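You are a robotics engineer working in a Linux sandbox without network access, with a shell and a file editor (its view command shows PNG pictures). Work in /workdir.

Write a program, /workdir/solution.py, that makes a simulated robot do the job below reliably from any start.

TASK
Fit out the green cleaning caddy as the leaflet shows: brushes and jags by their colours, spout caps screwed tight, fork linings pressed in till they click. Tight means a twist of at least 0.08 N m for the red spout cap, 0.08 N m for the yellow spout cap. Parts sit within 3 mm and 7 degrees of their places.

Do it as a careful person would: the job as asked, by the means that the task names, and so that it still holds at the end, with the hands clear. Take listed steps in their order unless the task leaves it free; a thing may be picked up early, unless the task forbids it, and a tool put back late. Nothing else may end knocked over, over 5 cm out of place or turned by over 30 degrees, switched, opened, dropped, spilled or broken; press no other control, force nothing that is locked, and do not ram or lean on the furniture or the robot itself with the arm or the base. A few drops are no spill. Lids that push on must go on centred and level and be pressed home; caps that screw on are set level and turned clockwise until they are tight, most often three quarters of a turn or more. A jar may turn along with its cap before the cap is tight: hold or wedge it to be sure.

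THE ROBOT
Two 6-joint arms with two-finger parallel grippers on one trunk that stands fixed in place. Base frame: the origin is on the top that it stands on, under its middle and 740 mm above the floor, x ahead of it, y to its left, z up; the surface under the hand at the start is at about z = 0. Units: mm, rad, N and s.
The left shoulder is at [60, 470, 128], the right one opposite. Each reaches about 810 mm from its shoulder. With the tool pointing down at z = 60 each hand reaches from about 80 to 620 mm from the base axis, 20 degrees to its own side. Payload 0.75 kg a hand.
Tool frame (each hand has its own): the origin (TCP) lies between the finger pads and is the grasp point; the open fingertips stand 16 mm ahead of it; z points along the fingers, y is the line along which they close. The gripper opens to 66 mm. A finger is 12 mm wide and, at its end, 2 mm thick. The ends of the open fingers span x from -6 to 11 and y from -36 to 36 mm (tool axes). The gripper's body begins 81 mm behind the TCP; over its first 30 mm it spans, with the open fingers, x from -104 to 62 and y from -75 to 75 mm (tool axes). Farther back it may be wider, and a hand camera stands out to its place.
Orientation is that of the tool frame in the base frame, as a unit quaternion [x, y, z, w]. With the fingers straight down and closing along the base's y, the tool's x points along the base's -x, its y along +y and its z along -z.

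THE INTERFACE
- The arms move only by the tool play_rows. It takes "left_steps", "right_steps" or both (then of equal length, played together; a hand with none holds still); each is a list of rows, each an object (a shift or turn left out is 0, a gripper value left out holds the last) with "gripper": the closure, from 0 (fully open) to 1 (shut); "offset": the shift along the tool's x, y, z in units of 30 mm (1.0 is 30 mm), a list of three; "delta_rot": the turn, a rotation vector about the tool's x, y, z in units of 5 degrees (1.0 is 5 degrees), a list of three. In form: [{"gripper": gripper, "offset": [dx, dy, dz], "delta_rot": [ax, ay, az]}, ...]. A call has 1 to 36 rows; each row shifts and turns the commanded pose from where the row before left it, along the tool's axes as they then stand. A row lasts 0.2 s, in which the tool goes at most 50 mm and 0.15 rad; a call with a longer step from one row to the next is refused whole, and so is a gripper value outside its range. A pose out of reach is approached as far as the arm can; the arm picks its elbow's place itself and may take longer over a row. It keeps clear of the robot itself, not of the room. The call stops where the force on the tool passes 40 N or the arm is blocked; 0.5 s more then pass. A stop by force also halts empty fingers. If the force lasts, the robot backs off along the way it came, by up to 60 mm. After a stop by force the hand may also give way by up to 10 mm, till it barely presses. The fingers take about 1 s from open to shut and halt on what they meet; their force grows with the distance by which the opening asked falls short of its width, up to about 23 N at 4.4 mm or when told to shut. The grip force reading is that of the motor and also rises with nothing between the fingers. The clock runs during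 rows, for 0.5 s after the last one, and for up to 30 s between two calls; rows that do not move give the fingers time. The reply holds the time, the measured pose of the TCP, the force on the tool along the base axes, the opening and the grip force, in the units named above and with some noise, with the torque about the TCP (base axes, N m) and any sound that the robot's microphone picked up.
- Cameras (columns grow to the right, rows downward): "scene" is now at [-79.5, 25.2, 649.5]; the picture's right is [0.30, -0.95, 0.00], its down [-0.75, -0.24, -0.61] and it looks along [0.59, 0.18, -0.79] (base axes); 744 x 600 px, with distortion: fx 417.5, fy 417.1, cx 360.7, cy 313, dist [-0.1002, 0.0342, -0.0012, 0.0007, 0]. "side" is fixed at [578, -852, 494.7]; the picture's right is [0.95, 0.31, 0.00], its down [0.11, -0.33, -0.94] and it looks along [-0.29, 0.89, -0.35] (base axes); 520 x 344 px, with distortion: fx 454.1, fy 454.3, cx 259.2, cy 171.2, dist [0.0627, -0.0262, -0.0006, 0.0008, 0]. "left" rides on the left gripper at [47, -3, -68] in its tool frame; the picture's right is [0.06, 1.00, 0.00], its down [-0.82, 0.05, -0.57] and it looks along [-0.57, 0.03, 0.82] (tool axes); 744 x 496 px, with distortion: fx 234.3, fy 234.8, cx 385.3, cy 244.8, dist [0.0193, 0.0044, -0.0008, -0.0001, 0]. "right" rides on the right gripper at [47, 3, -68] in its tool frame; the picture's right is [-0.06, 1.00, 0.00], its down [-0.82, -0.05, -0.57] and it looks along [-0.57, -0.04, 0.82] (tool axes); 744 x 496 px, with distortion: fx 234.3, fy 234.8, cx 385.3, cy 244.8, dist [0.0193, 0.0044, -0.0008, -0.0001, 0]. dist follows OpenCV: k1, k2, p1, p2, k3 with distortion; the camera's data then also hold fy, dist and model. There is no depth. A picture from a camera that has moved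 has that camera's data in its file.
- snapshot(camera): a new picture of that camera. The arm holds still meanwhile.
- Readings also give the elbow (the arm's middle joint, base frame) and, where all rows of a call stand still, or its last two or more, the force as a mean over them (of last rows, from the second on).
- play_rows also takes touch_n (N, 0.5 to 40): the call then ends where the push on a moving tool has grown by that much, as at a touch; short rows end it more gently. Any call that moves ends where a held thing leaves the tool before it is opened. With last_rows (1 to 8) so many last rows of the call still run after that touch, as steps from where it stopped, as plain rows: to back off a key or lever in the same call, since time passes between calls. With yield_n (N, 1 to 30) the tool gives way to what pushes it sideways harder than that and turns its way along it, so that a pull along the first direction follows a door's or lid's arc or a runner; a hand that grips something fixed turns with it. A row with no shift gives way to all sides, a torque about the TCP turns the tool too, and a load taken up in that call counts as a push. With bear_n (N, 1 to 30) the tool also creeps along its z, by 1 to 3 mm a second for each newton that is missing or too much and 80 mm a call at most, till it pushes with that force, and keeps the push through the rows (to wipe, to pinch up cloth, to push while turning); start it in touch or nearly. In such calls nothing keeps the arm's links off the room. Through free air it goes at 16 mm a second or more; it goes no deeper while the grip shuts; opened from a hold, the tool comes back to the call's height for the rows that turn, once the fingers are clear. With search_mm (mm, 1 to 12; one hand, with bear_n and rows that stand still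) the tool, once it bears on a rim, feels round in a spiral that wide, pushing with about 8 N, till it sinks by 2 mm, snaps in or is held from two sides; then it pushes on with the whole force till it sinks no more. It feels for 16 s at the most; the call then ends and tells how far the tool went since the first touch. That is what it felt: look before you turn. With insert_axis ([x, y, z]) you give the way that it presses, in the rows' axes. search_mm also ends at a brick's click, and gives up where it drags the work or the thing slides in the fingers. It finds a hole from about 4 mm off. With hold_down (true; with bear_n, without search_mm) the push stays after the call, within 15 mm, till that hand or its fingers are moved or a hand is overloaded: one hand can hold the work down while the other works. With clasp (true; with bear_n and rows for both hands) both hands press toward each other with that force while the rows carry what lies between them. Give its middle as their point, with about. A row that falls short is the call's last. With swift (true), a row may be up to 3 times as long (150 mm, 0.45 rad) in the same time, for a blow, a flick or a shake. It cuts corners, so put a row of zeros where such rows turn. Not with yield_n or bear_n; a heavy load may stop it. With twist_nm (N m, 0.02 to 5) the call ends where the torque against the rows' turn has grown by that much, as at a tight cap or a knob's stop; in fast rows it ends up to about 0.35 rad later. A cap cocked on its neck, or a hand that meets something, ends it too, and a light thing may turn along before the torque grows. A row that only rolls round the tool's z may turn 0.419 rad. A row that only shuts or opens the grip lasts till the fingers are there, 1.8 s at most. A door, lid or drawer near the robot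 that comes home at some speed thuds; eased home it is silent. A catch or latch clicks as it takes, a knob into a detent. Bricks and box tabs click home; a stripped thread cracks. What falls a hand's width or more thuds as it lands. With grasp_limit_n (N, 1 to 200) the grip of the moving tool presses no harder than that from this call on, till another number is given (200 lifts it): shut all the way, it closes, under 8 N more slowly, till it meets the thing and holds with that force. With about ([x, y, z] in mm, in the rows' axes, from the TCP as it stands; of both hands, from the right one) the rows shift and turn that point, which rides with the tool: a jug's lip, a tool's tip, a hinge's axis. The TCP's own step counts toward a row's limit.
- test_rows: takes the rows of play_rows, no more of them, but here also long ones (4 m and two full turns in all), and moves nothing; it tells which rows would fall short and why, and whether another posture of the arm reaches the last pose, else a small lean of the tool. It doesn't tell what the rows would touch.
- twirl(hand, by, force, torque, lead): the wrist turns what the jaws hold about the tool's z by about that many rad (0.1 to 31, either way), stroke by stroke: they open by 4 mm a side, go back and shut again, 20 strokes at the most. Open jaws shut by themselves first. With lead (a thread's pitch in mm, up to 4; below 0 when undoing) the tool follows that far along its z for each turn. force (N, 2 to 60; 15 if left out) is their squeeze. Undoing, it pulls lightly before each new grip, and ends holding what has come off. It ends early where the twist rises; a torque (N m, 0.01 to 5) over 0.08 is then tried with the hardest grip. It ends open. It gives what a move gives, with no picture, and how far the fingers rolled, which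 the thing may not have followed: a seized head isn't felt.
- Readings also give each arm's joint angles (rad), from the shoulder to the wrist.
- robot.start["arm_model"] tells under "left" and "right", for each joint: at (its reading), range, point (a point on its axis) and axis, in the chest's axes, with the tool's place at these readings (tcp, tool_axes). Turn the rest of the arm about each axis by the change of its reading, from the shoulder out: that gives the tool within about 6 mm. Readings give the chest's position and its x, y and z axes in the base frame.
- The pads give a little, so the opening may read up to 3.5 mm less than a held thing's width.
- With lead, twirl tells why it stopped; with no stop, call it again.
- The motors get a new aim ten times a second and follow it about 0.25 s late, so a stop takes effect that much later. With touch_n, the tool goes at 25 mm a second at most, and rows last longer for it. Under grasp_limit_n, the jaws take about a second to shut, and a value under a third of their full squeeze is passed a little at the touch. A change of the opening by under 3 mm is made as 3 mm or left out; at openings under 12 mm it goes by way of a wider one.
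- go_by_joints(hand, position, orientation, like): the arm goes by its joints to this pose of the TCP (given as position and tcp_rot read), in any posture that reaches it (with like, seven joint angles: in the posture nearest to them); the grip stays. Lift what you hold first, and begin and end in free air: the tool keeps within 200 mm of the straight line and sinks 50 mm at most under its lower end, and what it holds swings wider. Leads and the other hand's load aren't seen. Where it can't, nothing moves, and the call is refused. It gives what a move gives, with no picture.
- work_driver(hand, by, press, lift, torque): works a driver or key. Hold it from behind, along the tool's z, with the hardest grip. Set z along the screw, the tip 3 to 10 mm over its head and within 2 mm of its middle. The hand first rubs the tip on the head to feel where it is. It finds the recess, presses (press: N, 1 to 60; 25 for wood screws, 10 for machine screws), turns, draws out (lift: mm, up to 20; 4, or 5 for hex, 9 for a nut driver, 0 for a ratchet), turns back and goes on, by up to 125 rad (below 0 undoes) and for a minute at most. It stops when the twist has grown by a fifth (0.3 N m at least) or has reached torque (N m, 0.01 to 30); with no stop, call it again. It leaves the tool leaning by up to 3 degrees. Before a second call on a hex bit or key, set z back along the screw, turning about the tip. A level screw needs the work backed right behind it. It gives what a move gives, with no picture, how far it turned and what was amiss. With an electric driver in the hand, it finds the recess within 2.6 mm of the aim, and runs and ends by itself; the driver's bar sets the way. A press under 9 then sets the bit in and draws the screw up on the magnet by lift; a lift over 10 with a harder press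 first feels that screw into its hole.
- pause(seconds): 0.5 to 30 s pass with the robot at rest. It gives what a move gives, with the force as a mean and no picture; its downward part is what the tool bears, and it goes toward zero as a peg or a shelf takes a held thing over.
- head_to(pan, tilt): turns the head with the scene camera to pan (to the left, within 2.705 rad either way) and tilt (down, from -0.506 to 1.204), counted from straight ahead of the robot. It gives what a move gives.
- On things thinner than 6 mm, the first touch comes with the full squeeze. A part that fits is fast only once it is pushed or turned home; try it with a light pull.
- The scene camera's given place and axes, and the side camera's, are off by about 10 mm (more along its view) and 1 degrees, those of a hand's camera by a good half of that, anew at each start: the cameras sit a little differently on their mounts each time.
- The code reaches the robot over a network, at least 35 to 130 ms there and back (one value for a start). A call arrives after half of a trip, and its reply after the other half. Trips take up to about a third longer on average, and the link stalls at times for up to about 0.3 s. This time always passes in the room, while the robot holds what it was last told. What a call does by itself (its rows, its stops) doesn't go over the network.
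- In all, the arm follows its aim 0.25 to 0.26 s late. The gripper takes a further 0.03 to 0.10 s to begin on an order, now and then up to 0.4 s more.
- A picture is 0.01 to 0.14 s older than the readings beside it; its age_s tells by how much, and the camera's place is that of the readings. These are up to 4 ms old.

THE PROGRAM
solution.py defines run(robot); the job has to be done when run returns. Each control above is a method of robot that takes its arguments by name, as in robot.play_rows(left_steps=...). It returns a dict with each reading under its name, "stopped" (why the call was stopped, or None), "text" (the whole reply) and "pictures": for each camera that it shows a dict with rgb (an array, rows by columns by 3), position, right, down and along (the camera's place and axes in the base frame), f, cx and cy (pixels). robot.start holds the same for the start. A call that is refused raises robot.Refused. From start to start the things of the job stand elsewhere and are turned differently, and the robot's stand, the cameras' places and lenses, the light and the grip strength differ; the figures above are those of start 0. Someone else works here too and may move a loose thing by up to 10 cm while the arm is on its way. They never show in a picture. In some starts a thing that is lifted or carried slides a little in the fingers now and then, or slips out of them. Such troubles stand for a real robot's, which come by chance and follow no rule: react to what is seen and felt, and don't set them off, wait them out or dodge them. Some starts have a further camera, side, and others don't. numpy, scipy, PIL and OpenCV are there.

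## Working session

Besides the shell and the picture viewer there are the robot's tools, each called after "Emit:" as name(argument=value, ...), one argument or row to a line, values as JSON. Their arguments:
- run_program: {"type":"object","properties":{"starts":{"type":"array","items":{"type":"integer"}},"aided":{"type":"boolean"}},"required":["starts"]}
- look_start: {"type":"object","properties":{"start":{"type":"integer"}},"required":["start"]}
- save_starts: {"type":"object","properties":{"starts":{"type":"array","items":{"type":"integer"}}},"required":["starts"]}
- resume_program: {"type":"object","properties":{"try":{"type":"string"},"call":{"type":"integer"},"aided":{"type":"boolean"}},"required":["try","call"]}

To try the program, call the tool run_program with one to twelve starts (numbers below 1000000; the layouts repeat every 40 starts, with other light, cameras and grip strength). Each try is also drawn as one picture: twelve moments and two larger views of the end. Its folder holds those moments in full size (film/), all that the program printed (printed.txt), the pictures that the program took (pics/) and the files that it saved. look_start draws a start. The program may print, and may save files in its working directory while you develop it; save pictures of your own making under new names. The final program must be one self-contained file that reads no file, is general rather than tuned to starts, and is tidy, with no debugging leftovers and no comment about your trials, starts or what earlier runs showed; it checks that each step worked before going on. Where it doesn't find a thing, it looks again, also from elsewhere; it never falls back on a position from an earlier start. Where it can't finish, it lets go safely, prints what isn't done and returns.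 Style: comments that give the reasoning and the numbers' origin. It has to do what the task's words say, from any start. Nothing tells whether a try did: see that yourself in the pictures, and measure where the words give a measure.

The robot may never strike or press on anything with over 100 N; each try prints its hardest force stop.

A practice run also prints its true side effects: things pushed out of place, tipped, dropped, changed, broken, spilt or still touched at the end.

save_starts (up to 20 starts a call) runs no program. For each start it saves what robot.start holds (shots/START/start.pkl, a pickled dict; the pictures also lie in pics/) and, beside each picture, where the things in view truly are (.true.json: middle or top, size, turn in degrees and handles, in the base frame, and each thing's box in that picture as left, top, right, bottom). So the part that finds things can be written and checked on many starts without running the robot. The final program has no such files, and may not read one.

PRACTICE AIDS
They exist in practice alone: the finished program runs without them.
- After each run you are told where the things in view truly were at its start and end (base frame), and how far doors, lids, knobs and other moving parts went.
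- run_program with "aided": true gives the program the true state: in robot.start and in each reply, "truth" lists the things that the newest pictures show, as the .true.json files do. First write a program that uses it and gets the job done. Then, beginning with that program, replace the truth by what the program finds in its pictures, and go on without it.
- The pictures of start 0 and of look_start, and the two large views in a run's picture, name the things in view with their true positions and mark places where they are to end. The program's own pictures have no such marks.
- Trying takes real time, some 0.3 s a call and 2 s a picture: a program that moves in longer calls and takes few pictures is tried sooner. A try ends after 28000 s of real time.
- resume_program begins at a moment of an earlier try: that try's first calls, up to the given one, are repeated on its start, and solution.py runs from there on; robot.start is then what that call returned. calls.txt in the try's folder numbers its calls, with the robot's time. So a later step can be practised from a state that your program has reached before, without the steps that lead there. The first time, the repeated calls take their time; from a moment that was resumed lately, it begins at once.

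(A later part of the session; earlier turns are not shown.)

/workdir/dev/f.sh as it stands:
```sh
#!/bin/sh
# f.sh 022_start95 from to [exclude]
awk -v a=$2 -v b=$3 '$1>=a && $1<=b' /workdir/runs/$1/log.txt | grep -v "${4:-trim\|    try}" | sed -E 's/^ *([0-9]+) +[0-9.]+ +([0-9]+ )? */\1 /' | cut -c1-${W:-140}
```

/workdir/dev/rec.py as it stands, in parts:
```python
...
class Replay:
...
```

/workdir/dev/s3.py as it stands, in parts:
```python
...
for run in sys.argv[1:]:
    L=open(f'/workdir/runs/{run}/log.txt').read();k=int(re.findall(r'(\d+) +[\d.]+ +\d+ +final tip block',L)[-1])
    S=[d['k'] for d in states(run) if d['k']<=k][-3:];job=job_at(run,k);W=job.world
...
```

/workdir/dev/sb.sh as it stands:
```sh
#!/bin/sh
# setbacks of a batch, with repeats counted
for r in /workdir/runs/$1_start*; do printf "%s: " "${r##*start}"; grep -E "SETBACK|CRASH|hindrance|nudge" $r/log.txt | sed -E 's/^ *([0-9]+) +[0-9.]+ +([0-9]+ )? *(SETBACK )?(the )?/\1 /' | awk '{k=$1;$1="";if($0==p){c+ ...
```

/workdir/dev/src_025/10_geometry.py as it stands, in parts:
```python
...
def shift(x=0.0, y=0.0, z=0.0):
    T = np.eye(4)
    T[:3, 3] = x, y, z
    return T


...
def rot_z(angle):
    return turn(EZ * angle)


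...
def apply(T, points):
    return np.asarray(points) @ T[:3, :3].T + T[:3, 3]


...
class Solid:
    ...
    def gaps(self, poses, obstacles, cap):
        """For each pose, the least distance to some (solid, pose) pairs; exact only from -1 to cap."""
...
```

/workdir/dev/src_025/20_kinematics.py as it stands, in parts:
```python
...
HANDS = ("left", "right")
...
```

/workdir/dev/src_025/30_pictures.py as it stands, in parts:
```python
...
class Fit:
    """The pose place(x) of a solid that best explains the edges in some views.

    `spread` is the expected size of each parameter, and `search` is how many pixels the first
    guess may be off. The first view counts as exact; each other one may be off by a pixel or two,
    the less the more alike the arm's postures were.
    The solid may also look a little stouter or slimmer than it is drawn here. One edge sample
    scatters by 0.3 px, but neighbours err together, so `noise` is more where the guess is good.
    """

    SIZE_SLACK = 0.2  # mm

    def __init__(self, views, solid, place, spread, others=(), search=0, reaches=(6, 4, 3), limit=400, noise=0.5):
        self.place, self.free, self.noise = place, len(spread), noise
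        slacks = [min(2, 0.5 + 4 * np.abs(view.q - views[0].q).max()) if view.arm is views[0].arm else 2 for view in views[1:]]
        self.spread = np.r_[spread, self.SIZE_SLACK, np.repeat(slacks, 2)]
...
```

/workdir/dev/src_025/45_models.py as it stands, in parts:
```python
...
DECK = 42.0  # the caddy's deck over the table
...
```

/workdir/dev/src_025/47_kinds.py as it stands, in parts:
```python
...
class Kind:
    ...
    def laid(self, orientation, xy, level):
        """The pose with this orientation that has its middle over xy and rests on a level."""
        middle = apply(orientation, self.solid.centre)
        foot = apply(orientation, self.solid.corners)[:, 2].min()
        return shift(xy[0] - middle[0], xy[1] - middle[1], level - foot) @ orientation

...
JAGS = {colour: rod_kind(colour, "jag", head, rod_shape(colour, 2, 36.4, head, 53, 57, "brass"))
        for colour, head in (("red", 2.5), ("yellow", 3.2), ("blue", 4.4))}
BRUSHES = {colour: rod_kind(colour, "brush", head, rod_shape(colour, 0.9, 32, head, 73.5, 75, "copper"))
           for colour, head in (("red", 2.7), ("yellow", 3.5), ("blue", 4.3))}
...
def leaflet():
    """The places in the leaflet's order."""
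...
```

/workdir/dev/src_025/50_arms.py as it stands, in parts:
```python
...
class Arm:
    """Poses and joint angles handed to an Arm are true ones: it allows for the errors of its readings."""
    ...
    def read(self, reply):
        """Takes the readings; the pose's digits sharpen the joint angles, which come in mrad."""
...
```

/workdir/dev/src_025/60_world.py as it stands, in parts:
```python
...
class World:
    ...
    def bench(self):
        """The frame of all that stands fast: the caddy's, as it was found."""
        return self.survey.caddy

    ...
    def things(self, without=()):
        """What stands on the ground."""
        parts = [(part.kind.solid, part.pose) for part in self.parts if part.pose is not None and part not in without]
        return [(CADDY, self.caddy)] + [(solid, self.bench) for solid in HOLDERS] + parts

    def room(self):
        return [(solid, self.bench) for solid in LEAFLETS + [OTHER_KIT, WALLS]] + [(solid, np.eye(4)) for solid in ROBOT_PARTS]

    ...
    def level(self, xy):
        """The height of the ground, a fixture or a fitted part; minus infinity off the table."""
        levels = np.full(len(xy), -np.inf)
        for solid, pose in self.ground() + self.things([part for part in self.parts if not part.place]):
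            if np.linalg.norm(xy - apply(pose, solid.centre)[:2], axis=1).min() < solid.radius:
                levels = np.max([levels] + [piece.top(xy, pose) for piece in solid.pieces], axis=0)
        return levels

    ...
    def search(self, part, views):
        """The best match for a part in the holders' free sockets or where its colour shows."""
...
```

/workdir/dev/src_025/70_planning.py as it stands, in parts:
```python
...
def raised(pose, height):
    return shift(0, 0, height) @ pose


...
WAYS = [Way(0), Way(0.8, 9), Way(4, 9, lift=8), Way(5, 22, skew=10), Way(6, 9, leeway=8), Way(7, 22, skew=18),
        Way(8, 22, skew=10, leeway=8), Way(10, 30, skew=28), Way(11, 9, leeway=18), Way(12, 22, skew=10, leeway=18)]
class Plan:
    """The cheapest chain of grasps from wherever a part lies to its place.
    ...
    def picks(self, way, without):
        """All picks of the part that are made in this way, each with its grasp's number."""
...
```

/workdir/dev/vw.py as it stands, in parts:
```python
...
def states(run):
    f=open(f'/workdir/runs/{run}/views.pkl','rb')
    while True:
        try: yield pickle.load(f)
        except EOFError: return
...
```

```bash
cd /workdir/dev; W=1100 ./sb.sh 026
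```

```text
52: 96 tip block slipped out of the fingers; 148 red jag slipped out of the fingers; 230 yellow jag slipped out of the fingers; 246 yellow jag is no longer where it was; 365 blue jag slipped out of the fingers; 385 blue jag can't be gripped where it lies; 447 red brush slipped out of the fingers; 535 yellow brush slipped out of the fingers; 623 blue brush slipped out of the fingers; 631 blue brush can't be gripped where it lies x19
53: 93 tip block slipped out of the fingers; 149 red jag slipped out of the fingers; 161 red jag can't be gripped where it lies x2; 258 yellow jag slipped out of the fingers; 266 yellow jag can't be gripped where it lies x5; 301 hindrance red brush; 322 red brush slipped out of the fingers; 335 yellow jag can't be gripped where it lies x3; 372 blue jag slipped out of the fingers; 379 hindrance yellow jag; 383 yellow jag can't be moved away from the blue jag; 387 hindrance yellow jag; 387 yellow jag can't be moved away from the blue jag; 389 hindrance yellow jag; 389 yellow jag can't be moved away from the blue jag; 391 hindrance yellow jag; 391 yellow jag can't be moved away from the blue jag; 393 hindrance yellow jag; 393 yellow jag can't be moved away from the blue jag; 395 hindrance yellow jag; 395 yellow jag can't be moved away from the blue jag; 397 hindrance yellow jag; 397 yellow jag can't be moved away from the blue jag; 399 hindrance yellow jag; 399 yellow jag can't be moved away from the blue jag; 401 hindrance yellow jag; 401 yellow jag can't be moved away from the blue jag; 4
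54: 91 tip block slipped out of the fingers; 147 red jag slipped out of the fingers; 216 yellow jag slipped out of the fingers; 226 yellow jag can't be gripped where it lies x2; 288 blue jag slipped out of the fingers; 345 red brush slipped out of the fingers; 426 yellow brush slipped out of the fingers; 438 yellow brush can't be gripped where it lies; 526 blue brush slipped out of the fingers; 565 blue brush does not sit in its place; 568 blue brush can't be gripped where it lies x18
55: 92 tip block slipped out of the fingers x2; 190 red jag slipped out of the fingers; 250 yellow jag slipped out of the fingers; 265 yellow jag is no longer where it was x2; 337 yellow jag can't be gripped where it lies x3; 473 yellow jag can't be found; 485 yellow jag is no longer where it was x2; 617 yellow jag can't be gripped where it lies; 638 blue jag slipped out of the fingers x2; 746 red brush slipped out of the fingers; 804 fingers did not close on the red brush as they should; 856 yellow brush slipped out of the fingers; 887 there is no clear way x4; 964 blue brush slipped out of the fingers; 995 blue brush can't be gripped where it lies; 1137 yellow jag can't be gripped where it lies x10
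56: 94 tip block slipped out of the fingers; 147 red jag slipped out of the fingers; 155 red jag can't be gripped where it lies x4; 179 hindrance red brush; 198 red brush slipped out of the fingers; 207 red jag can't be gripped where it lies; 248 red jag has moved; 256 red jag is no longer where it was; 296 fingers did not close on the red jag as they should; 315 yellow jag slipped out of the fingers; 341 fingers did not close on the yellow jag as they should; 395 blue jag slipped out of the fingers; 402 blue jag can't be gripped where it lies; 466 red brush can't be gripped where it lies; 477 red brush is no longer where it was x2; 570 yellow brush slipped out of the fingers; 582 yellow brush can't be gripped where it lies x4; 722 blue brush slipped out of the fingers
57: 89 tip block slipped out of the fingers; 176 brass guide slipped out of the fingers; 244 patch tin slipped out of the fingers; 329 red jag slipped out of the fingers; 336 red jag can't be gripped where it lies x9; 386 yellow jag slipped out of the fingers; 395 yellow jag can't be gripped where it lies x9; 495 red brush slipped out of the fingers; 571 red brush is no longer where it was x2; 657 red brush slipped out of the fingers; 715 yellow brush slipped out of the fingers; 723 yellow brush can't be gripped where it lies x9; 790 blue brush slipped out of the fingers x2; 998 arm was stopped on its way; 1139 yellow cap slipped out of the fingers; 1226 rod handle slipped out of the fingers; 1288 fork slipped out of the fingers; 1332 fingers did not close on the fork as they should; 1332 fork can't be gripped where it lies x8; 1783 red jag can't be gripped where it lies x10; 1820 yellow jag can't be gripped where it lies x10; 1883 yellow brush can't be gripped where it lies x10; 1938 fork can't be gripped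 where it lies; 2040 fork lining slipped out of the fingers
58: 91 tip block slipped out of the fingers; 147 brass guide slipped out of the fingers; 152 brass guide can't be gripped where it lies x9; 188 patch tin slipped out of the fingers; 238 red jag slipped out of the fingers; 326 red jag is no longer where it was x3; 425 hindrance brass guide; 425 brass guide can't be moved away from the red jag; 429 hindrance brass guide; 429 brass guide can't be moved away from the red jag; 431 hindrance brass guide; 431 brass guide can't be moved away from the red jag; 433 hindrance brass guide; 433 brass guide can't be moved away from the red jag; 435 hindrance brass guide; 435 brass guide can't be moved away from the red jag; 437 hindrance brass guide; 437 brass guide can't be moved away from the red jag; 456 yellow jag slipped out of the fingers x2; 599 blue jag slipped out of the fingers; 608 blue jag can't be gripped where it lies x9; 706 yellow brush slipped out of the fingers; 718 yellow brush can't be gripped where it lies; 729 hindrance blue jag; 729 blue jag can't be moved away from the yellow brush; 733 hindrance blue jag; 733 blue jag can't be
59: 92 tip block slipped out of the fingers; 150 brass guide slipped out of the fingers; 243 patch tin slipped out of the fingers; 302 red jag slipped out of the fingers; 390 yellow jag slipped out of the fingers; 476 blue jag slipped out of the fingers; 601 yellow brush slipped out of the fingers; 692 blue brush slipped out of the fingers; 700 blue brush can't be gripped where it lies x9; 778 solvent bottle slipped out of the fingers; 895 oil bottle slipped out of the fingers; 1013 red cap slipped out of the fingers; 1125 yellow cap slipped out of the fingers; 1210 rod handle slipped out of the fingers; 1299 fork slipped out of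 the fingers; 1564 blue brush can't be gripped where it lies x10
60: 90 tip block slipped out of the fingers; 145 brass guide slipped out of the fingers; 276 yellow jag slipped out of the fingers; 307 yellow jag can't be gripped where it lies x3; 447 yellow jag is no longer where it was; 475 yellow jag can't be gripped where it lies x2; 536 yellow jag is no longer where it was x3; 713 red brush slipped out of the fingers; 795 yellow brush slipped out of the fingers; 872 blue brush slipped out of the fingers; 958 solvent bottle slipped out of the fingers; 1055 red cap slipped out of the fingers; 1173 yellow cap slipped out of the fingers; 1288 rod handle slipped out of the fingers; 1382 fork slipped out of the fingers; 1466 fork can't be found; 1479 fork can't be gripped where it lies x2; 1567 fork slipped out of the fingers; 1629 fork lining slipped out of the fingers; 1817 yellow jag can't be gripped where it lies x10
61: 91 tip block slipped out of the fingers; 218 red jag slipped out of the fingers; 336 red brush is no longer where it was; 399 yellow brush slipped out of the fingers; 479 blue brush does not show between the fingers; 547 solvent bottle is no longer where it was; 634 oil bottle slipped out of the fingers; 813 yellow cap slipped out of the fingers; 926 rod handle slipped out of the fingers; 931 rod handle can't be gripped where it lies; 1071 fork slipped out of the fingers
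62: 199 red jag slipped out of the fingers; 207 hindrance blue brush; 221 blue brush does not show between the fingers; 226 red jag can't be gripped where it lies x8; 320 blue jag slipped out of the fingers; 500 blue brush slipped out of the fingers; 508 blue brush can't be gripped where it lies; 522 hindrance red jag; 576 blue brush does not show between the fingers; 611 blue brush can't be gripped where it lies; 682 arm was stopped on its way; 780 fingers did not get round the oil bottle; 798 oil bottle slipped out of the fingers; 892 red cap slipped out of the fingers; 1014 yellow cap slipped out of the fingers; 1147 rod handle slipped out of the fingers; 1375 there is no clear way; 1411 fork lining slipped out of the fingers; 1535 red jag can't be gripped where it lies x10
```

```bash
cd /workdir; cat src/10_geometry.py | sed -n 1,318p
```

```text
"""Fits out the green cleaning caddy as its leaflet shows.

1. The head's camera finds the caddy. Both hand cameras then view it from several postures, which
   gives the arms' joint errors and the caddy's place to about a millimetre.
2. The loose parts are found by fitting models of their shapes and colours to the hands' pictures.
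3. Place by place, in the leaflet's order, a part is looked at again, gripped, put down and
   regripped where one grasp won't do, and felt into its hole with a light push. Caps are twirled
   until the twist rises; linings are pressed until they click.
4. Each step is checked by eye, by touch or by ear, and a setback leads to a new look and another
   go. At the end the whole caddy is looked over, and the hands move clear.
"""

import collections
import contextlib
import functools
import itertools
import re

import cv2
import numpy as np
from scipy.sparse.csgraph import dijkstra
from scipy.spatial import ConvexHull
from scipy.spatial.transform import Rotation

cv2.setNumThreads(1)


# ======================================================================================
# Poses (4 x 4 matrices, mm and rad) and solids made of convex pieces
# ======================================================================================

EX, EY, EZ = np.eye(3)
DEG = np.pi / 180


def unit(v):
    v = np.asarray(v, float)
    return v / np.maximum(np.linalg.norm(v, axis=-1, keepdims=True), 1e-12)


def shift(x=0.0, y=0.0, z=0.0):
    T = np.eye(4)
    T[:3, 3] = x, y, z
    return T


def turn(rotvec):
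    T = np.eye(4)
    T[:3, :3] = cv2.Rodrigues(np.asarray(rotvec, float))[0]
    return T


def rot_x(angle):
    return turn(EX * angle)


def rot_y(angle):
    return turn(EY * angle)


def rot_z(angle):
    return turn(EZ * angle)


def step(v):
    """The pose for six numbers: a shift and a rotation vector."""
    T = turn(v[3:6])
    T[:3, 3] = v[:3]
    return T


def unstep(T):
    return np.r_[T[:3, 3], Rotation.from_matrix(T[:3, :3]).as_rotvec()]


def inv(T):
    U = T.copy()
    U[..., :3, :3] = np.swapaxes(T[..., :3, :3], -1, -2)
    U[..., :3, 3:] = -U[..., :3, :3] @ T[..., :3, 3:]
    return U


def apply(T, points):
    return np.asarray(points) @ T[:3, :3].T + T[:3, 3]


def nudged(T, v):
    """T shifted and turned about its own origin, both along the outer frame's axes."""
    U = turn(v[3:6]) @ T
    U[:3, 3] = T[:3, 3] + v[:3]
    return U


def difference(A, B):
    """The six numbers v for which nudged(B, v) is A."""
    return np.r_[A[:3, 3] - B[:3, 3], Rotation.from_matrix(A[:3, :3] @ B[:3, :3].T).as_rotvec()]


def apart(A, B):
    """Distance and angle between two poses."""
    v = difference(A, B)
    return np.linalg.norm(v[:3]), np.linalg.norm(v[3:])


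def angle_between(a, b):
    return np.arccos(np.clip(unit(a) @ unit(b), -1, 1))


def swing(a, b):
    """The smallest rotation vector that turns direction a into direction b."""
    return unit(np.cross(a, b)) * angle_between(a, b)


class Piece:
    """A convex body: its corners, its face planes (n, d with n.x + d <= 0 inside) and colour."""

    def __init__(self, corners, colour=None):
        self.corners = np.asarray(corners, float)
        self.colour = colour
        self.hull = ConvexHull(self.corners)
        _, first = np.unique(np.round(self.hull.equations, 4) + 0.0, axis=0, return_index=True)
        self.planes = self.hull.equations[first]
        self.centre = (self.corners.min(0) + self.corners.max(0)) / 2
        self.radius = np.linalg.norm(self.corners - self.centre, axis=1).max()

    def distance(self, points):
        """Signed distance; near an outer edge it errs on the short, safe side."""
        return (points @ self.planes[:, :3].T + self.planes[:, 3]).max(-1)

    def fences(self):
        """Planes that touch the piece: its faces, and a fan of them round every sharp edge."""
        fans = [unit(n + (m - n) * share) for _, _, n, m in self.edges() if n @ m < 0.8 for share in (0.3, 0.5, 0.7)]
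        normals = unit(np.unique(np.round(list(self.planes[:, :3]) + fans, 3) + 0.0, axis=0))
        return np.c_[normals, -(self.corners @ normals.T).max(0)]

    def gap(self, poses, other):
        """The distance to another piece at each of some poses in its frame; never too long."""
        def beyond(fences, corners):
            return (fences @ corners).min(2).max(1)
        ours, theirs = (np.c_[piece.corners, np.ones(len(piece.corners))].T for piece in (self, other))
        return np.maximum(beyond(other.fences, poses @ ours), beyond(self.fences, inv(poses) @ theirs))

    def hides(self, eye, points, margin):
        """Which sight lines from the eye to the points pass through the piece, grown by margin."""
        near = self.planes[:, :3] @ eye + self.planes[:, 3] - margin
        far = points @ self.planes[:, :3].T + self.planes[:, 3] - margin
        with np.errstate(divide="ignore", invalid="ignore"):
            crossing = near / (near - far)
        enter = np.where(near > 0, np.where(far < 0, crossing, 2.0), 0.0).max(1)
        leave = np.where((near <= 0) & (far > 0), crossing, 1.0).min(1)
        return enter < leave

    def top(self, xy, pose):
        """The height over these places of the piece at a pose; minus infinity beside it."""
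        planes = self.planes @ inv(pose)
        up = planes[planes[:, 2] > 0.01]
        z = (-(xy @ up[:, :2].T + up[:, 3]) / up[:, 2]).min(1)
        return np.where((np.c_[xy, z] @ planes[:, :3].T + planes[:, 3]).max(1) < 0.01, z, -np.inf)

    def scatter(self, spacing):
        """Points spread evenly over the faces, and their normals."""
        a, b, c = self.corners[self.hull.simplices].transpose(1, 0, 2)
        run = np.cumsum(np.linalg.norm(np.cross(b - a, c - a), axis=1) / 2)
        ranks = np.arange(0.5, max(run[-1] / spacing ** 2, 8))
        face = np.searchsorted(run, ranks / (ranks[-1] + 0.5) * run[-1])
        shares = np.outer(ranks, (0.7549, 0.5698)) % 1  # steps by the plastic number never bunch up
        shares = np.where(shares.sum(1, keepdims=True) > 1, 1 - shares, shares)
        return a[face] + shares[:, :1] * (b - a)[face] + shares[:, 1:] * (c - a)[face], self.hull.equations[face, :3]

    def edges(self):
        """Each edge as its two ends and the normals of the two faces that meet in it."""
        normals = self.hull.equations[:, :3]
        for i, neighbours in enumerate(self.hull.neighbors):
            for k, j in enumerate(neighbours):
                if j > i and normals[i] @ normals[j] < 0.9999:
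                    a, b = self.corners[np.delete(self.hull.simplices[i], k)]
                    yield a, b, normals[i], normals[j]


def box(xs, ys, zs, colour=None, bevel=0.0):
    corners = np.array(list(itertools.product(xs, ys, zs)), float)
    if bevel:
        inward = np.sign(corners.mean(0) - corners) * bevel
        corners = np.vstack([corners + inward * keep for keep in 1 - np.eye(3)])
    return Piece(corners, colour)


def prism(outline, ys, colour=None):
    """A convex outline in x and z, drawn out along y."""
    return Piece([(x, y, z) for x, z in outline for y in ys], colour)


def ring(radius, z, at=(0, 0), sides=24):
    angles = np.arange(sides) * 2 * np.pi / sides
    radius = radius * 2 / (1 + np.cos(np.pi / sides))  # as much outside the circle as inside
    return np.c_[at[0] + radius * np.cos(angles), at[1] + radius * np.sin(angles), np.full(sides, z)]


def lathe(profile, colour=None, at=(0, 0), sides=24):
    """A convex profile of (radius, z) turned about the vertical."""
    return Piece(np.vstack([ring(r, z, at, sides) for r, z in profile]), colour)


def rectangle(centre, size, z):
    signs = np.array([(-1, -1), (1, -1), (1, 1), (-1, 1)])
    return np.c_[np.add(centre, signs * np.divide(size, 2)), np.full(4, z)]


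class Mark:
    """An outline on a face (a hole's rim, a label) or, with two points, a single line."""

    def __init__(self, points, normal, colour=None):
        self.points, self.normal, self.colour = np.asarray(points, float), unit(normal), colour

    def covers(self, points):
        sides = np.cross(np.roll(self.points, -1, 0) - self.points, points[:, None] - self.points) @ self.normal
        return (np.abs((points - self.points[0]) @ self.normal) < 0.1) & ((sides > 0).all(1) | (sides < 0).all(1))

    def edges(self):
        count = len(self.points)
        for i in range(count if count > 2 else 1):
            yield self.points[i], self.points[(i + 1) % count], self.normal, self.normal


Edges = collections.namedtuple("Edges", "points spans face1 face2 sharp")


class Solid:
    """Convex pieces and marks, with sample points along every edge that a picture may show.

    An edge shows where it is the outline as seen from the camera. If it is sharp it shows
    between two visible faces too, unless `rounded` says that the real edges are eased.
    """

    def __init__(self, pieces, marks=(), spacing=2.0, rounded=False):
        self.pieces, self.marks = list(pieces), list(marks)
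        self.corners = np.vstack([piece.corners for piece in self.pieces])
        self.centre = (self.corners.min(0) + self.corners.max(0)) / 2
        self.radius = np.linalg.norm(self.corners - self.centre, axis=1).max()
        self.spacing, self.rounded = spacing, rounded

    def edges(self):
        rows = []
        for owner in self.pieces + self.marks:
            is_mark = isinstance(owner, Mark)
            for a, b, n1, n2 in owner.edges():
                length = np.linalg.norm(b - a)
                count = max(1, round(length / self.spacing))
                sharp = is_mark or (n1 @ n2 < 0.6 and not self.rounded)
                rows += [(*(a + (b - a) * (k + 0.5) / count), *((b - a) / count), *n1, *n2, sharp, is_mark)
                         for k in range(count)]
        rows = np.array(rows)
        # A seam where one piece lies against another is no edge of the whole.
        buried = np.zeros(len(rows), bool)
        for face, other in ((6, 9), (9, 6)):
            n, m = rows[:, face:face + 3], rows[:, other:other + 3]
            inward = -unit(m - n * (m * n).sum(1, keepdims=True))
            buried |= self.distance(rows[:, :3] + 0.2 * n + 0.05 * inward) < 0
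        rows = rows[~buried | (rows[:, 13] > 0)]
        return Edges(*(part.copy() for part in np.split(rows[:, :12], 4, axis=1)), rows[:, 12] > 0)

    def distance(self, points):
        return np.min([piece.distance(points) for piece in self.pieces], axis=0)

    def skin(self):
        """Some 600 points on the surface, with their normals and the index of their colour."""
        spacing = np.sqrt(sum(piece.hull.area for piece in self.pieces) / 600)
        scattered = [piece.scatter(spacing) for piece in self.pieces]
        colours = np.concatenate([[COLOURS.index(piece.colour)] * len(points) for piece, (points, _) in zip(self.pieces, scattered)])
        points, normals = map(np.vstack, zip(*scattered))
        for mark in self.marks:
            if mark.colour:
                colours[mark.covers(points)] = COLOURS.index(mark.colour)
        bare = self.distance(points + 0.3 * normals) > 0
        return points[bare], normals[bare], colours[bare]

    def hides(self, eye, points, margin):
        hidden = np.zeros(len(points), bool)
        rays = unit(points - eye)
        for piece in self.pieces:
            to_centre = piece.centre - eye
            close = to_centre @ to_centre - (rays @ to_centre) ** 2 < (piece.radius + abs(margin)) ** 2
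            if close.any():
                hidden[close] |= piece.hides(eye, points[close], margin)
        return hidden

    def seen_from(self, eye):
        """Indices of the edge samples that show from an eye given in the solid's frame."""
        edges = self.edges
        rays = unit(eye - edges.points)
        a, b = np.einsum("ij,ij->i", rays, edges.face1), np.einsum("ij,ij->i", rays, edges.face2)
        shown = np.flatnonzero((a * b < 0) | (edges.sharp & (np.minimum(a, b) > 0.12)))
        return shown[~self.hides(eye, edges.points[shown], -0.3)]

    def moved(self, pose):
        return Solid([Piece(apply(pose, piece.corners), piece.colour) for piece in self.pieces])

    def gaps(self, poses, obstacles, cap):
        """For each pose, the least distance to some (solid, pose) pairs; exact only from -1 to cap."""
        gap = np.full(len(poses), float(cap))
        centres = np.array([(*piece.centre, 1) for piece in self.pieces])
        radii = np.array([piece.radius for piece in self.pieces])
        middles = (poses @ np.r_[self.centre, 1])[:, :3]
        for solid, at in obstacles:
            close = np.linalg.norm(middles - apply(at, solid.centre), axis=1) < self.radius + solid.radius + cap
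            close = np.flatnonzero(close & (gap > -1))
            local = inv(at) @ poses[close]
            spheres = np.swapaxes(local @ centres.T, 1, 2)[..., :3]
            for other in solid.pieces if len(close) else ():
                least = other.distance(spheres) - radii
                for k in np.flatnonzero(least.min(0) < cap):
                    near = (least[:, k] < gap[close]) & (gap[close] > -1)
                    if near.any():
                        gap[close[near]] = np.minimum(gap[close[near]], self.pieces[k].gap(local[near], other))
        return gap
```

```bash
cd /workdir/dev; cat g3.py; ./f.sh 026_start52 620 645 "trim"; ./f.sh 026_start57 325 345 trim | head -30
```

```text
"""usage: g3.py 0171:192 ... overlay of all known parts; optional goal overlay"""
from vw import *
ims=[];L=[];z=float(os.environ.get('Z',1));n=int(os.environ.get('N',2));W=int(os.environ.get('PW',1200))
for a in sys.argv[1:]:
    run,ks=a.split(':');ks=list(map(int,ks.split(',')));run=run[:3]+'_start'+run[3:]
    have=[d['k'] for d in states(run)];ks=[max(h for h in have if h<=k) for k in ks]
    for v in views(run,lambda d:d['k'] in ks):
        o=[Outline(v,KINDS[v.held].solid,v.tool@v.grip)] if v.held else []
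        o+=[Outline(v,KINDS[nm].solid,P,[t for t in others(v) if t[1] is not P],150) for nm,P,pl in v.parts if P is not None]
        w,h=W/n/z,W/1.5/n/z;cy=248 if z<1 else 190
        ims.append(draw(v,outlines=o,f=z,crop=(372-w/2,cy-h/2,372+w/2,cy+h/2),g=.55));L.append('%s %d'%(run[:3]+run[9:],v.k))
mont(ims,n,'a',L)
621 TEST slips blue brush row 5 (410.2,183.7,111.6 t6.9 a-57 y-4.5)
623 SETBACK the blue brush slipped out of the fingers
623 final tip block 0 0.00 none
628 final tip block 1 0.95 (278.0,314.2,40.8 t0.8 a173 y-0.6) err 0.0,0.2,-1.2 t0
631 try blue brush [400.63 139.22] w0.7 n1 0.75 (401.1,125.3,17.2 t88.1 a-68 y-68.3) err 0.1,0.3,0.2 t90
631 detect blue brush 0.75 (401.1,125.3,17.2 t88.1 a-68 y-68.3) err 0.1,0.3,0.2 t90
631 SETBACK the blue brush can't be gripped where it lies
631 final tip block 0 0.00 none
634 final tip block 1 0.94 (278.0,314.2,40.9 t0.6 a156 y-0.6) err 0.0,0.2,-1.1 t0
637 try blue brush [400.62 139.81] w0.8 n1 0.78 (401.3,125.1,17.0 t88.1 a-68 y-68.7) err 0.3,0.1,0.0 t90
637 detect blue brush 0.78 (401.3,125.1,17.0 t88.1 a-68 y-68.7) err 0.3,0.1,0.0 t90
637 SETBACK the blue brush can't be gripped where it lies
637 final tip block 0 0.00 none
640 final tip block 1 0.96 (277.9,314.2,41.1 t0.5 a126 y-0.7) err -0.1,0.2,-0.9 t0
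643 try blue brush [400.53 139.63] w0.8 n1 0.83 (401.1,125.2,17.3 t88.1 a-68 y-68.4) err 0.1,0.2,0.3 t90
643 detect blue brush 0.83 (401.1,125.2,17.3 t88.1 a-68 y-68.4) err 0.1,0.2,0.3 t90
643 SETBACK the blue brush can't be gripped where it lies
643 final tip block 0 0.00 none
325 carry True (271.8,298.8,48.2 t0.0 a0 y-0.2) (270.6,298.8,80.0 t14.8 a0 y-0.2)
327 TEST slips red jag row 6 (279.9,287.6,143.0 t15.0 a-2 y-0.8)
329 SETBACK the red jag slipped out of the fingers
329 final tip block 0 0.00 none
334 final tip block 1 0.99 (277.8,265.8,40.8 t1.0 a-117 y0.2) err 0.8,-0.2,-1.2 t0
336 loose 0.63 400 [ 1.93 -0.83  0.09] [ 0.34  0.84 -0.01]
336 try red jag [344.25 216.11] w0.0 n1 0.78 (332.3,225.5,46.0 t86.9 a119 y119.2) lean err 1.3,-0.5,-0.0 t94
336 detect red jag 0.78 (332.3,225.5,46.0 t86.9 a119 y119.2) lean err 1.3,-0.5,-0.0 t94
336 SETBACK the red jag can't be gripped where it lies
336 final tip block 0 0.00 none
338 final tip block 1 1.00 (277.8,265.8,40.6 t0.9 a-102 y0.3) err 0.8,-0.2,-1.4 t0
340 try red jag [343.89 216.79] w0.0 n1 0.87 (331.8,225.7,46.3 t88.0 a120 y121.0) err 0.8,-0.3,0.3 t94
340 detect red jag 0.87 (331.8,225.7,46.3 t88.0 a120 y121.0) err 0.8,-0.3,0.3 t94
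340 SETBACK the red jag can't be gripped where it lies
340 final tip block 0 0.00 none
342 final tip block 1 0.98 (277.8,265.8,40.7 t0.8 a-101 y0.3) err 0.8,-0.2,-1.3 t0
344 try red jag [343.75 216.6 ] w0.0 n1 0.86 (331.6,225.8,47.0 t88.2 a120 y120.7) err 0.6,-0.2,1.0 t94
344 detect red jag 0.86 (331.6,225.8,47.0 t88.2 a120 y120.7) err 0.6,-0.2,1.0 t94
344 SETBACK the red jag can't be gripped where it lies
344 final tip block 0 0.00 none
```

```bash
cd /workdir/dev; Z=1.0 N=2 PW=1480 python3 g3.py 02652:637 02657:340,405,735
```

```text
(no output)
```

View /workdir/pics/a.png

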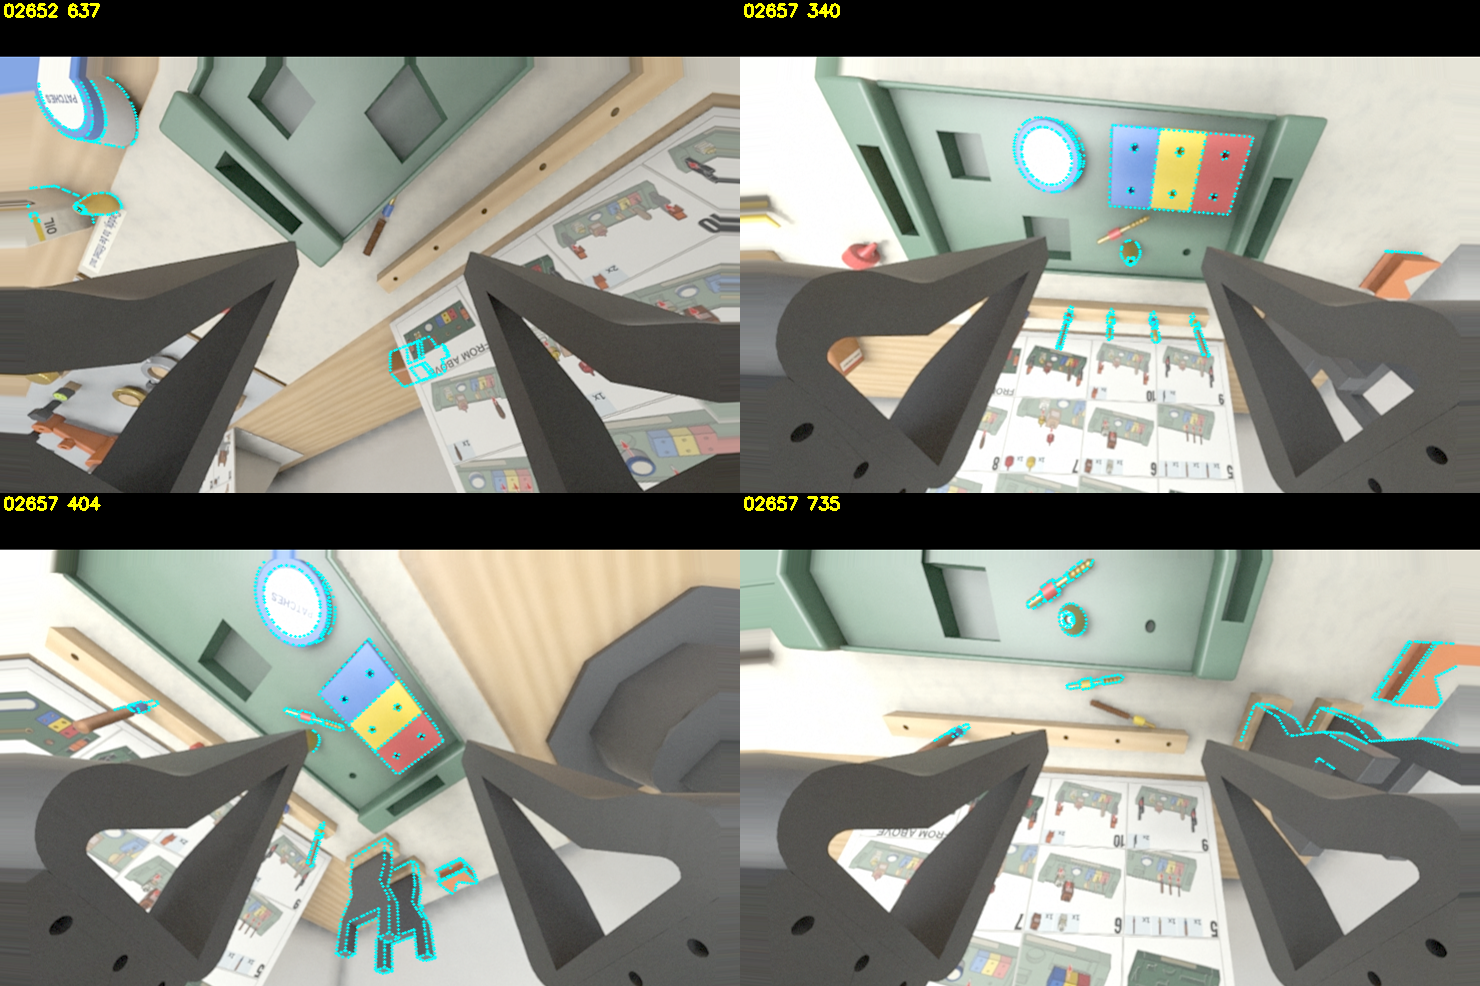

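```bash
cd /workdir/dev; cat core.py; cat > r1.py <<'E'
"""collect the states of 026 at which a part had no pick"""
from vw import *
import core,re,glob
cases=[]
for s in range(52,64):
    run='026_start%d'%s
    try: L=open(f'/workdir/runs/{run}/log.txt').read().split('\n')
    except: continue
    S=list(states(run));last={}
    for i,l in enumerate(L):
        m=re.search(r'^ *(\d+) .*(?:detect|confirm|together) (.*?) [01]\.\d\d \(([-\d.]+),([-\d.]+),([-\d.]+) t([\d.]+) a(-?\d+)',l)
        if m and 'together' not in l: last[m.group(2)]=l
        m=re.search(r'^ *(\d+) .*SETBACK the (.*) can.t be gripped',l)
        if m: print(s,m.group(1),re.sub(r'^ *\d+ +[\d.]+ +\d+ +','',last.get(m.group(2),m.group(2))))
E
python3 r1.py | awk '{k=$1" "$4" "$5; split($7,a,","); kk=k" "int(substr(a[1],2)/6)" "int(a[2]/6); if(!(kk in seen)){seen[kk]=1; print}}' | cut -c1-120
```

```text
"""Loads the source modules into one namespace."""
import os
os.environ.setdefault('OPENBLAS_NUM_THREADS','1')
import glob as _g
for _f in sorted(_g.glob('/workdir/src/*.py')):
    exec(compile(open(_f).read(),_f,'exec'))
np.set_printoptions(precision=2,suppress=True,linewidth=170)
52 385 confirm blue jag 0.75 (350.5,246.1,51.6 t76.0 a162 y156.4) lean err -0.5,0.1,4.6 t90
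52 631 detect blue brush 0.75 (401.1,125.3,17.2 t88.1 a-68 y-68.3) err 0.1,0.3,0.2 t90
52 701 confirm blue brush 0.89 (402.1,125.7,16.5 t90.0 a-68 y-68.4) lean err 1.1,0.7,-0.5 t90
53 161 confirm red jag 0.82 (406.5,60.3,16.6 t89.2 a-133 y-133.6) err -1.5,-0.7,0.6 t94
53 266 detect yellow jag 0.77 (409.6,142.6,17.0 t88.3 a-107 y-107.6) err 0.6,-0.4,-0.0 t92
53 276 confirm yellow jag 0.83 (407.9,142.2,16.4 t89.9 a-105 y-105.9) err -1.1,-0.8,-0.6 t92
53 401 detect red brush 0.72 (423.3,68.0,16.4 t88.5 a-117 y-117.8) err -1.7,0.0,0.4 t92
53 569 detect blue brush 0.61 (416.5,51.3,17.4 t88.2 a-120 y-120.9) err 3.5,-8.7,-17.6 t54
53 701 confirm blue jag 0.82 (402.9,179.4,17.1 t88.5 a-122 y-122.4) err -2.1,0.4,0.1 t90
54 226 confirm yellow jag 0.83 (344.7,365.8,47.4 t88.3 a108 y108.2) err -0.3,-0.2,0.4 t92
54 438 confirm yellow brush 0.78 (488.2,444.5,15.2 t88.9 a64 y64.2) err 0.2,-0.5,-1.8 t91
54 568 confirm blue brush 0.73 (276.7,360.6,66.6 t85.1 a119 y119.3) lean err -1.3,0.6,-0.4 t90
54 676 detect blue brush 0.60 (277.0,359.6,66.4 t87.6 a121 y121.2) err -1.0,-0.4,-0.6 t90
55 337 detect yellow jag 0.72 (431.1,236.3,19.5 t83.2 a81 y82.3) lean err 3.1,17.3,-21.5 t0
55 365 detect yellow jag 0.77 (433.3,246.0,17.1 t88.1 a79 y79.7) FAR
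55 392 detect yellow jag 0.77 (434.3,234.7,21.4 t75.3 a68 y71.2) lean err 6.3,15.7,-19.6 t0
55 995 confirm blue brush 0.83 (456.2,96.3,28.3 t80.5 a-45 y-45.1) lean err 5.2,-0.7,-8.7 t90
55 1137 detect yellow jag 0.67 (281.3,278.4,67.6 t81.5 a-66 y-65.8) lean FAR
55 1178 detect yellow jag 0.59 (287.9,261.7,67.3 t89.1 a-2 y-2.9) lean FAR
55 1213 detect yellow jag 0.59 (277.8,260.2,66.8 t88.1 a-2 y-2.7) FAR
55 1249 detect yellow jag 0.60 (314.1,230.5,66.5 t88.1 a101 y101.1) FAR
55 1275 detect yellow jag 0.60 (286.0,272.5,69.3 t82.8 a129 y128.3) lean FAR
55 1283 detect yellow jag 0.58 (301.9,266.0,66.5 t88.9 a90 y90.5) FAR
55 1324 detect yellow jag 0.63 (295.4,275.4,67.8 t88.2 a120 y120.2) FAR
55 1367 detect yellow jag 0.59 (254.8,259.6,67.1 t87.9 a-88 y-88.3) FAR
55 1407 detect yellow jag 0.59 (279.8,283.6,65.8 t88.0 a-1 y-1.8) FAR
56 155 detect red jag 0.87 (414.6,107.8,17.1 t88.1 a125 y125.4) err -0.4,-0.2,1.1 t94
56 161 detect red jag 0.87 (414.3,108.4,17.1 t88.4 a125 y125.1) err -0.7,0.4,1.1 t94
56 402 detect blue jag 0.81 (412.3,218.3,17.1 t89.6 a-100 y-100.9) lean err 0.3,0.3,0.1 t90
56 466 confirm red brush 0.60 (424.6,86.7,15.7 t88.9 a-66 y-66.9) FAR
56 582 confirm yellow brush 0.81 (417.0,298.2,14.7 t88.3 a-128 y-129.0) err -2.0,-0.8,-2.3 t91
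57 336 detect red jag 0.78 (332.3,225.5,46.0 t86.9 a119 y119.2) lean err 1.3,-0.5,-0.0 t94
57 395 detect yellow jag 0.78 (399.1,248.5,18.7 t83.5 a109 y109.4) lean err -2.9,-0.5,1.7 t92
57 425 detect yellow jag 0.84 (402.0,249.1,16.9 t88.1 a100 y100.5) err -0.0,0.1,-0.1 t92
57 723 detect yellow brush 0.77 (427.9,279.8,17.0 t88.3 a-106 y-106.2) err -3.1,0.8,0.0 t91
57 1332 confirm fork 0.80 (321.8,462.9,18.3 t89.8 a-91 y164.9) err 0.8,0.9,-1.7 t90
57 1340 confirm fork 0.88 (321.3,462.6,18.9 t89.8 a-91 y-154.7) lean err 0.3,0.6,-1.1 t90
57 1348 confirm fork 0.89 (321.3,462.6,19.0 t89.8 a-91 y-131.7) lean err 0.3,0.6,-1.0 t90
57 1380 confirm fork 0.85 (321.5,462.8,18.7 t89.8 a-91 y169.3) lean err 0.5,0.8,-1.3 t90
57 1788 detect red jag 0.82 (328.5,225.4,46.8 t88.1 a116 y116.4) err -2.5,-1.6,0.8 t94
58 152 detect brass guide 0.75 (319.7,248.9,49.2 t83.7 a-75 y-75.5) lean err -0.3,0.9,-0.8 t102
58 608 detect blue jag 0.79 (398.9,168.4,17.0 t88.0 a-103 y-103.9) err -0.1,-0.6,0.0 t90
58 718 confirm yellow brush 0.70 (404.8,219.4,13.3 t86.9 a-47 y-47.5) err -5.2,1.4,-3.7 t91
58 1535 detect brass guide 0.87 (317.8,249.5,52.0 t87.0 a-80 y-80.5) err -2.2,-0.5,1.0 t90
58 1554 confirm red jag 0.85 (310.2,243.0,55.2 t70.0 a96 y91.1) lean err 0.2,0.0,0.2 t67
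58 1717 confirm yellow brush 0.76 (410.8,217.3,14.5 t87.6 a-50 y-50.9) err 0.8,-0.7,-2.5 t91
59 700 detect blue brush 0.76 (436.3,103.7,19.0 t83.1 a-97 y-95.5) lean err -0.7,2.7,2.0 t90
59 706 detect blue brush 0.74 (435.3,99.7,17.0 t89.8 a-96 y-96.3) lean err -1.7,-1.3,-0.0 t90
59 731 detect blue brush 0.61 (438.4,100.2,16.2 t88.2 a-100 y-100.4) err 1.4,-0.8,-0.8 t90
59 1603 detect blue brush 0.77 (439.0,102.8,12.3 t87.6 a-94 y-94.6) lean err 2.0,1.8,-4.7 t90
60 307 detect yellow jag 0.74 (432.8,297.9,16.2 t72.2 a-70 y-77.6) lean FAR
60 353 detect yellow jag 0.62 (408.7,353.0,17.1 t88.3 a-69 y-70.0) FAR
60 380 detect yellow jag 0.82 (428.6,345.0,21.2 t84.2 a81 y78.9) lean FAR
60 475 detect yellow jag 0.75 (423.6,340.0,16.1 t82.7 a94 y94.9) lean FAR
60 502 detect yellow jag 0.81 (430.8,348.2,16.9 t85.5 a80 y80.5) lean FAR
60 1479 detect fork 0.76 (317.9,561.1,19.1 t89.9 a-78 y99.8) err -0.1,-0.9,-0.9 t90
60 1481 detect fork 0.66 (320.7,561.5,19.2 t89.6 a-79 y110.8) err 2.7,-0.5,-0.8 t90
60 1817 detect yellow jag 0.85 (439.0,320.3,33.3 t50.5 a0 y4.3) lean err 1.0,0.3,2.3 t51
60 1835 detect yellow jag 0.82 (437.2,320.9,27.2 t51.4 a-4 y-3.0) lean err 0.2,0.9,-3.8 t52
60 1851 confirm yellow jag 0.54 (443.0,324.0,33.5 t79.2 a13 y16.4) lean err 6.0,4.0,2.5 t52
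61 931 detect rod handle 0.62 (344.4,-149.6,15.3 t88.7 a-150 y-150.8) lean err -0.6,-4.6,-8.7 t90
62 226 detect red jag 0.78 (409.2,48.8,17.0 t87.9 a53 y53.8) err 0.2,0.8,1.0 t94
62 237 detect red jag 0.66 (398.4,36.1,19.7 t76.2 a-125 y-128.8) lean err -10.6,-11.9,3.7 t94
62 243 detect red jag 0.68 (410.6,46.8,15.0 t89.9 a51 y51.9) lean err 1.6,-1.2,-1.0 t94
62 508 detect blue brush 0.80 (411.4,98.5,17.3 t87.8 a127 y127.2) err 0.4,0.5,0.3 t90
62 611 confirm blue brush 0.83 (343.3,415.6,14.5 t87.7 a-153 y-154.1) lean err -5.7,-3.4,-2.5 t90
62 1535 confirm red jag 0.79 (288.5,422.2,17.1 t89.9 a120 y-59.4) err -1.5,1.2,1.1 t94
```

```bash
cd /workdir/dev; cat > r2.py <<'E'
"""r2.py zone N : dropped rods in the channel or on the deck; share with no pick"""
from core import *
import sys,types,rec,time,pickle
A={h:Arm(rec.Replay('016_start40'),h) for h in HANDS}
RODS=[k.name for k in list(JAGS.values())+list(BRUSHES.values())]
def setup(name,y0,rng):
    W=World(types.SimpleNamespace(caddy=shift(310,y0,0),arms=A),list(leaflet()));W.surveyed=True;done={}
    for pl,p in zip(W.places,W.parts):
        goal=(done[pl.host].pose if pl.host else W.caddy)@pl.pose
        if pl.kind.name==name: break
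        p.pose,p.place=goal,pl;done[pl.name]=p
    free={}
    for q in W.parts:
        if q is not p and q.pose is None and q.kind.sockets:
            S=q.kind.sockets;L=free.setdefault(S[0] if len(S) else 0,list(rng.permutation(len(S))));q.pose=W.bench@shift(*S[L.pop()])
    return W,p,pl,goal
def cases(zone,N,seed=0):
    rng=np.random.default_rng(seed);n=0
    while n<N:
        name=RODS[rng.integers(6)];y0=rng.choice([140,190,190,240,290])
        xy=rng.uniform((79,-170),(130,170)) if zone=='channel' else rng.uniform((-70,-145),(70,145)) if zone=='deck' else rng.uniform((-200,-420),(190,420))
        W,p,pl,goal=setup(name,y0,rng);k=p.kind
        az=rng.uniform(0,7) if zone!='channel' else rng.choice([-1,1])*np.pi/2+rng.normal()*.5
        P=k.laid(rot_z(az)@k.parks[0],xy+(310,y0),0)
        lv=W.level(apply(P,k.solid.corners)[:,:2])
        if lv.min()<-1 or np.ptp(lv)>.5 or lv.max()>DECK+1: continue
        P=raised(P,lv.max());gap=k.solid.gaps(raised(P,3)[None],W.things()+W.room(),30)[0]
        if gap<0: continue
        p.pose=P;n+=1
        yield W,p,pl,goal,(name,xy,y0,az)
if __name__=='__main__':
    zone,N=sys.argv[1],int(sys.argv[2]);res=[];t0=time.time()
    for W,p,pl,goal,info in cases(zone,N):
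        plan=Plan(W,A,p);way=next((i for i,way in enumerate(WAYS) for _ in plan.picks(way,())),None);res.append((way,info))
    bad=[i for w,i in res if w is None]
    print(zone,'no pick %d/%d'%(len(bad),N),np.bincount([w for w,_ in res if w is not None]),'%.1fs each'%((time.time()-t0)/N))
    print([(i[0],*map(int,i[1]),int(i[2]),int(np.degrees(i[3]))) for i in bad][:int(os.environ.get('M',14))])
E
(python3 r2.py channel 100 & python3 r2.py deck 100; wait)
```

```text
deck no pick 6/100 [88  3  0  1  0  0  0  2] 0.1s each
[('red jag', -10, -136, 190, 356), ('yellow brush', -18, 15, 290, 364), ('red brush', -20, 5, 190, 187), ('yellow brush', -16, -50, 140, 397), ('yellow brush', -10, 3, 240, 363), ('blue jag', -23, -132, 240, 377)]
channel no pick 64/100 [14 17  0  0  0  0  0  5] 0.4s each
[('blue brush', 92, -156, 240, -79), ('red jag', 123, 14, 290, 96), ('blue jag', 103, -90, 290, -92), ('yellow jag', 88, 26, 190, -73), ('blue jag', 125, -126, 140, -94), ('yellow brush', 119, -93, 240, -107), ('red jag', 93, 91, 240, 113), ('yellow jag', 87, 59, 190, 99), ('yellow jag', 96, 6, 140, 76), ('yellow jag', 121, -111, 290, -67), ('red brush', 90, 66, 190, -91), ('red jag', 121, 51, 190, 68), ('red jag', 105, -103, 140, 54), ('red jag', 105, -12, 240, -40)]
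```

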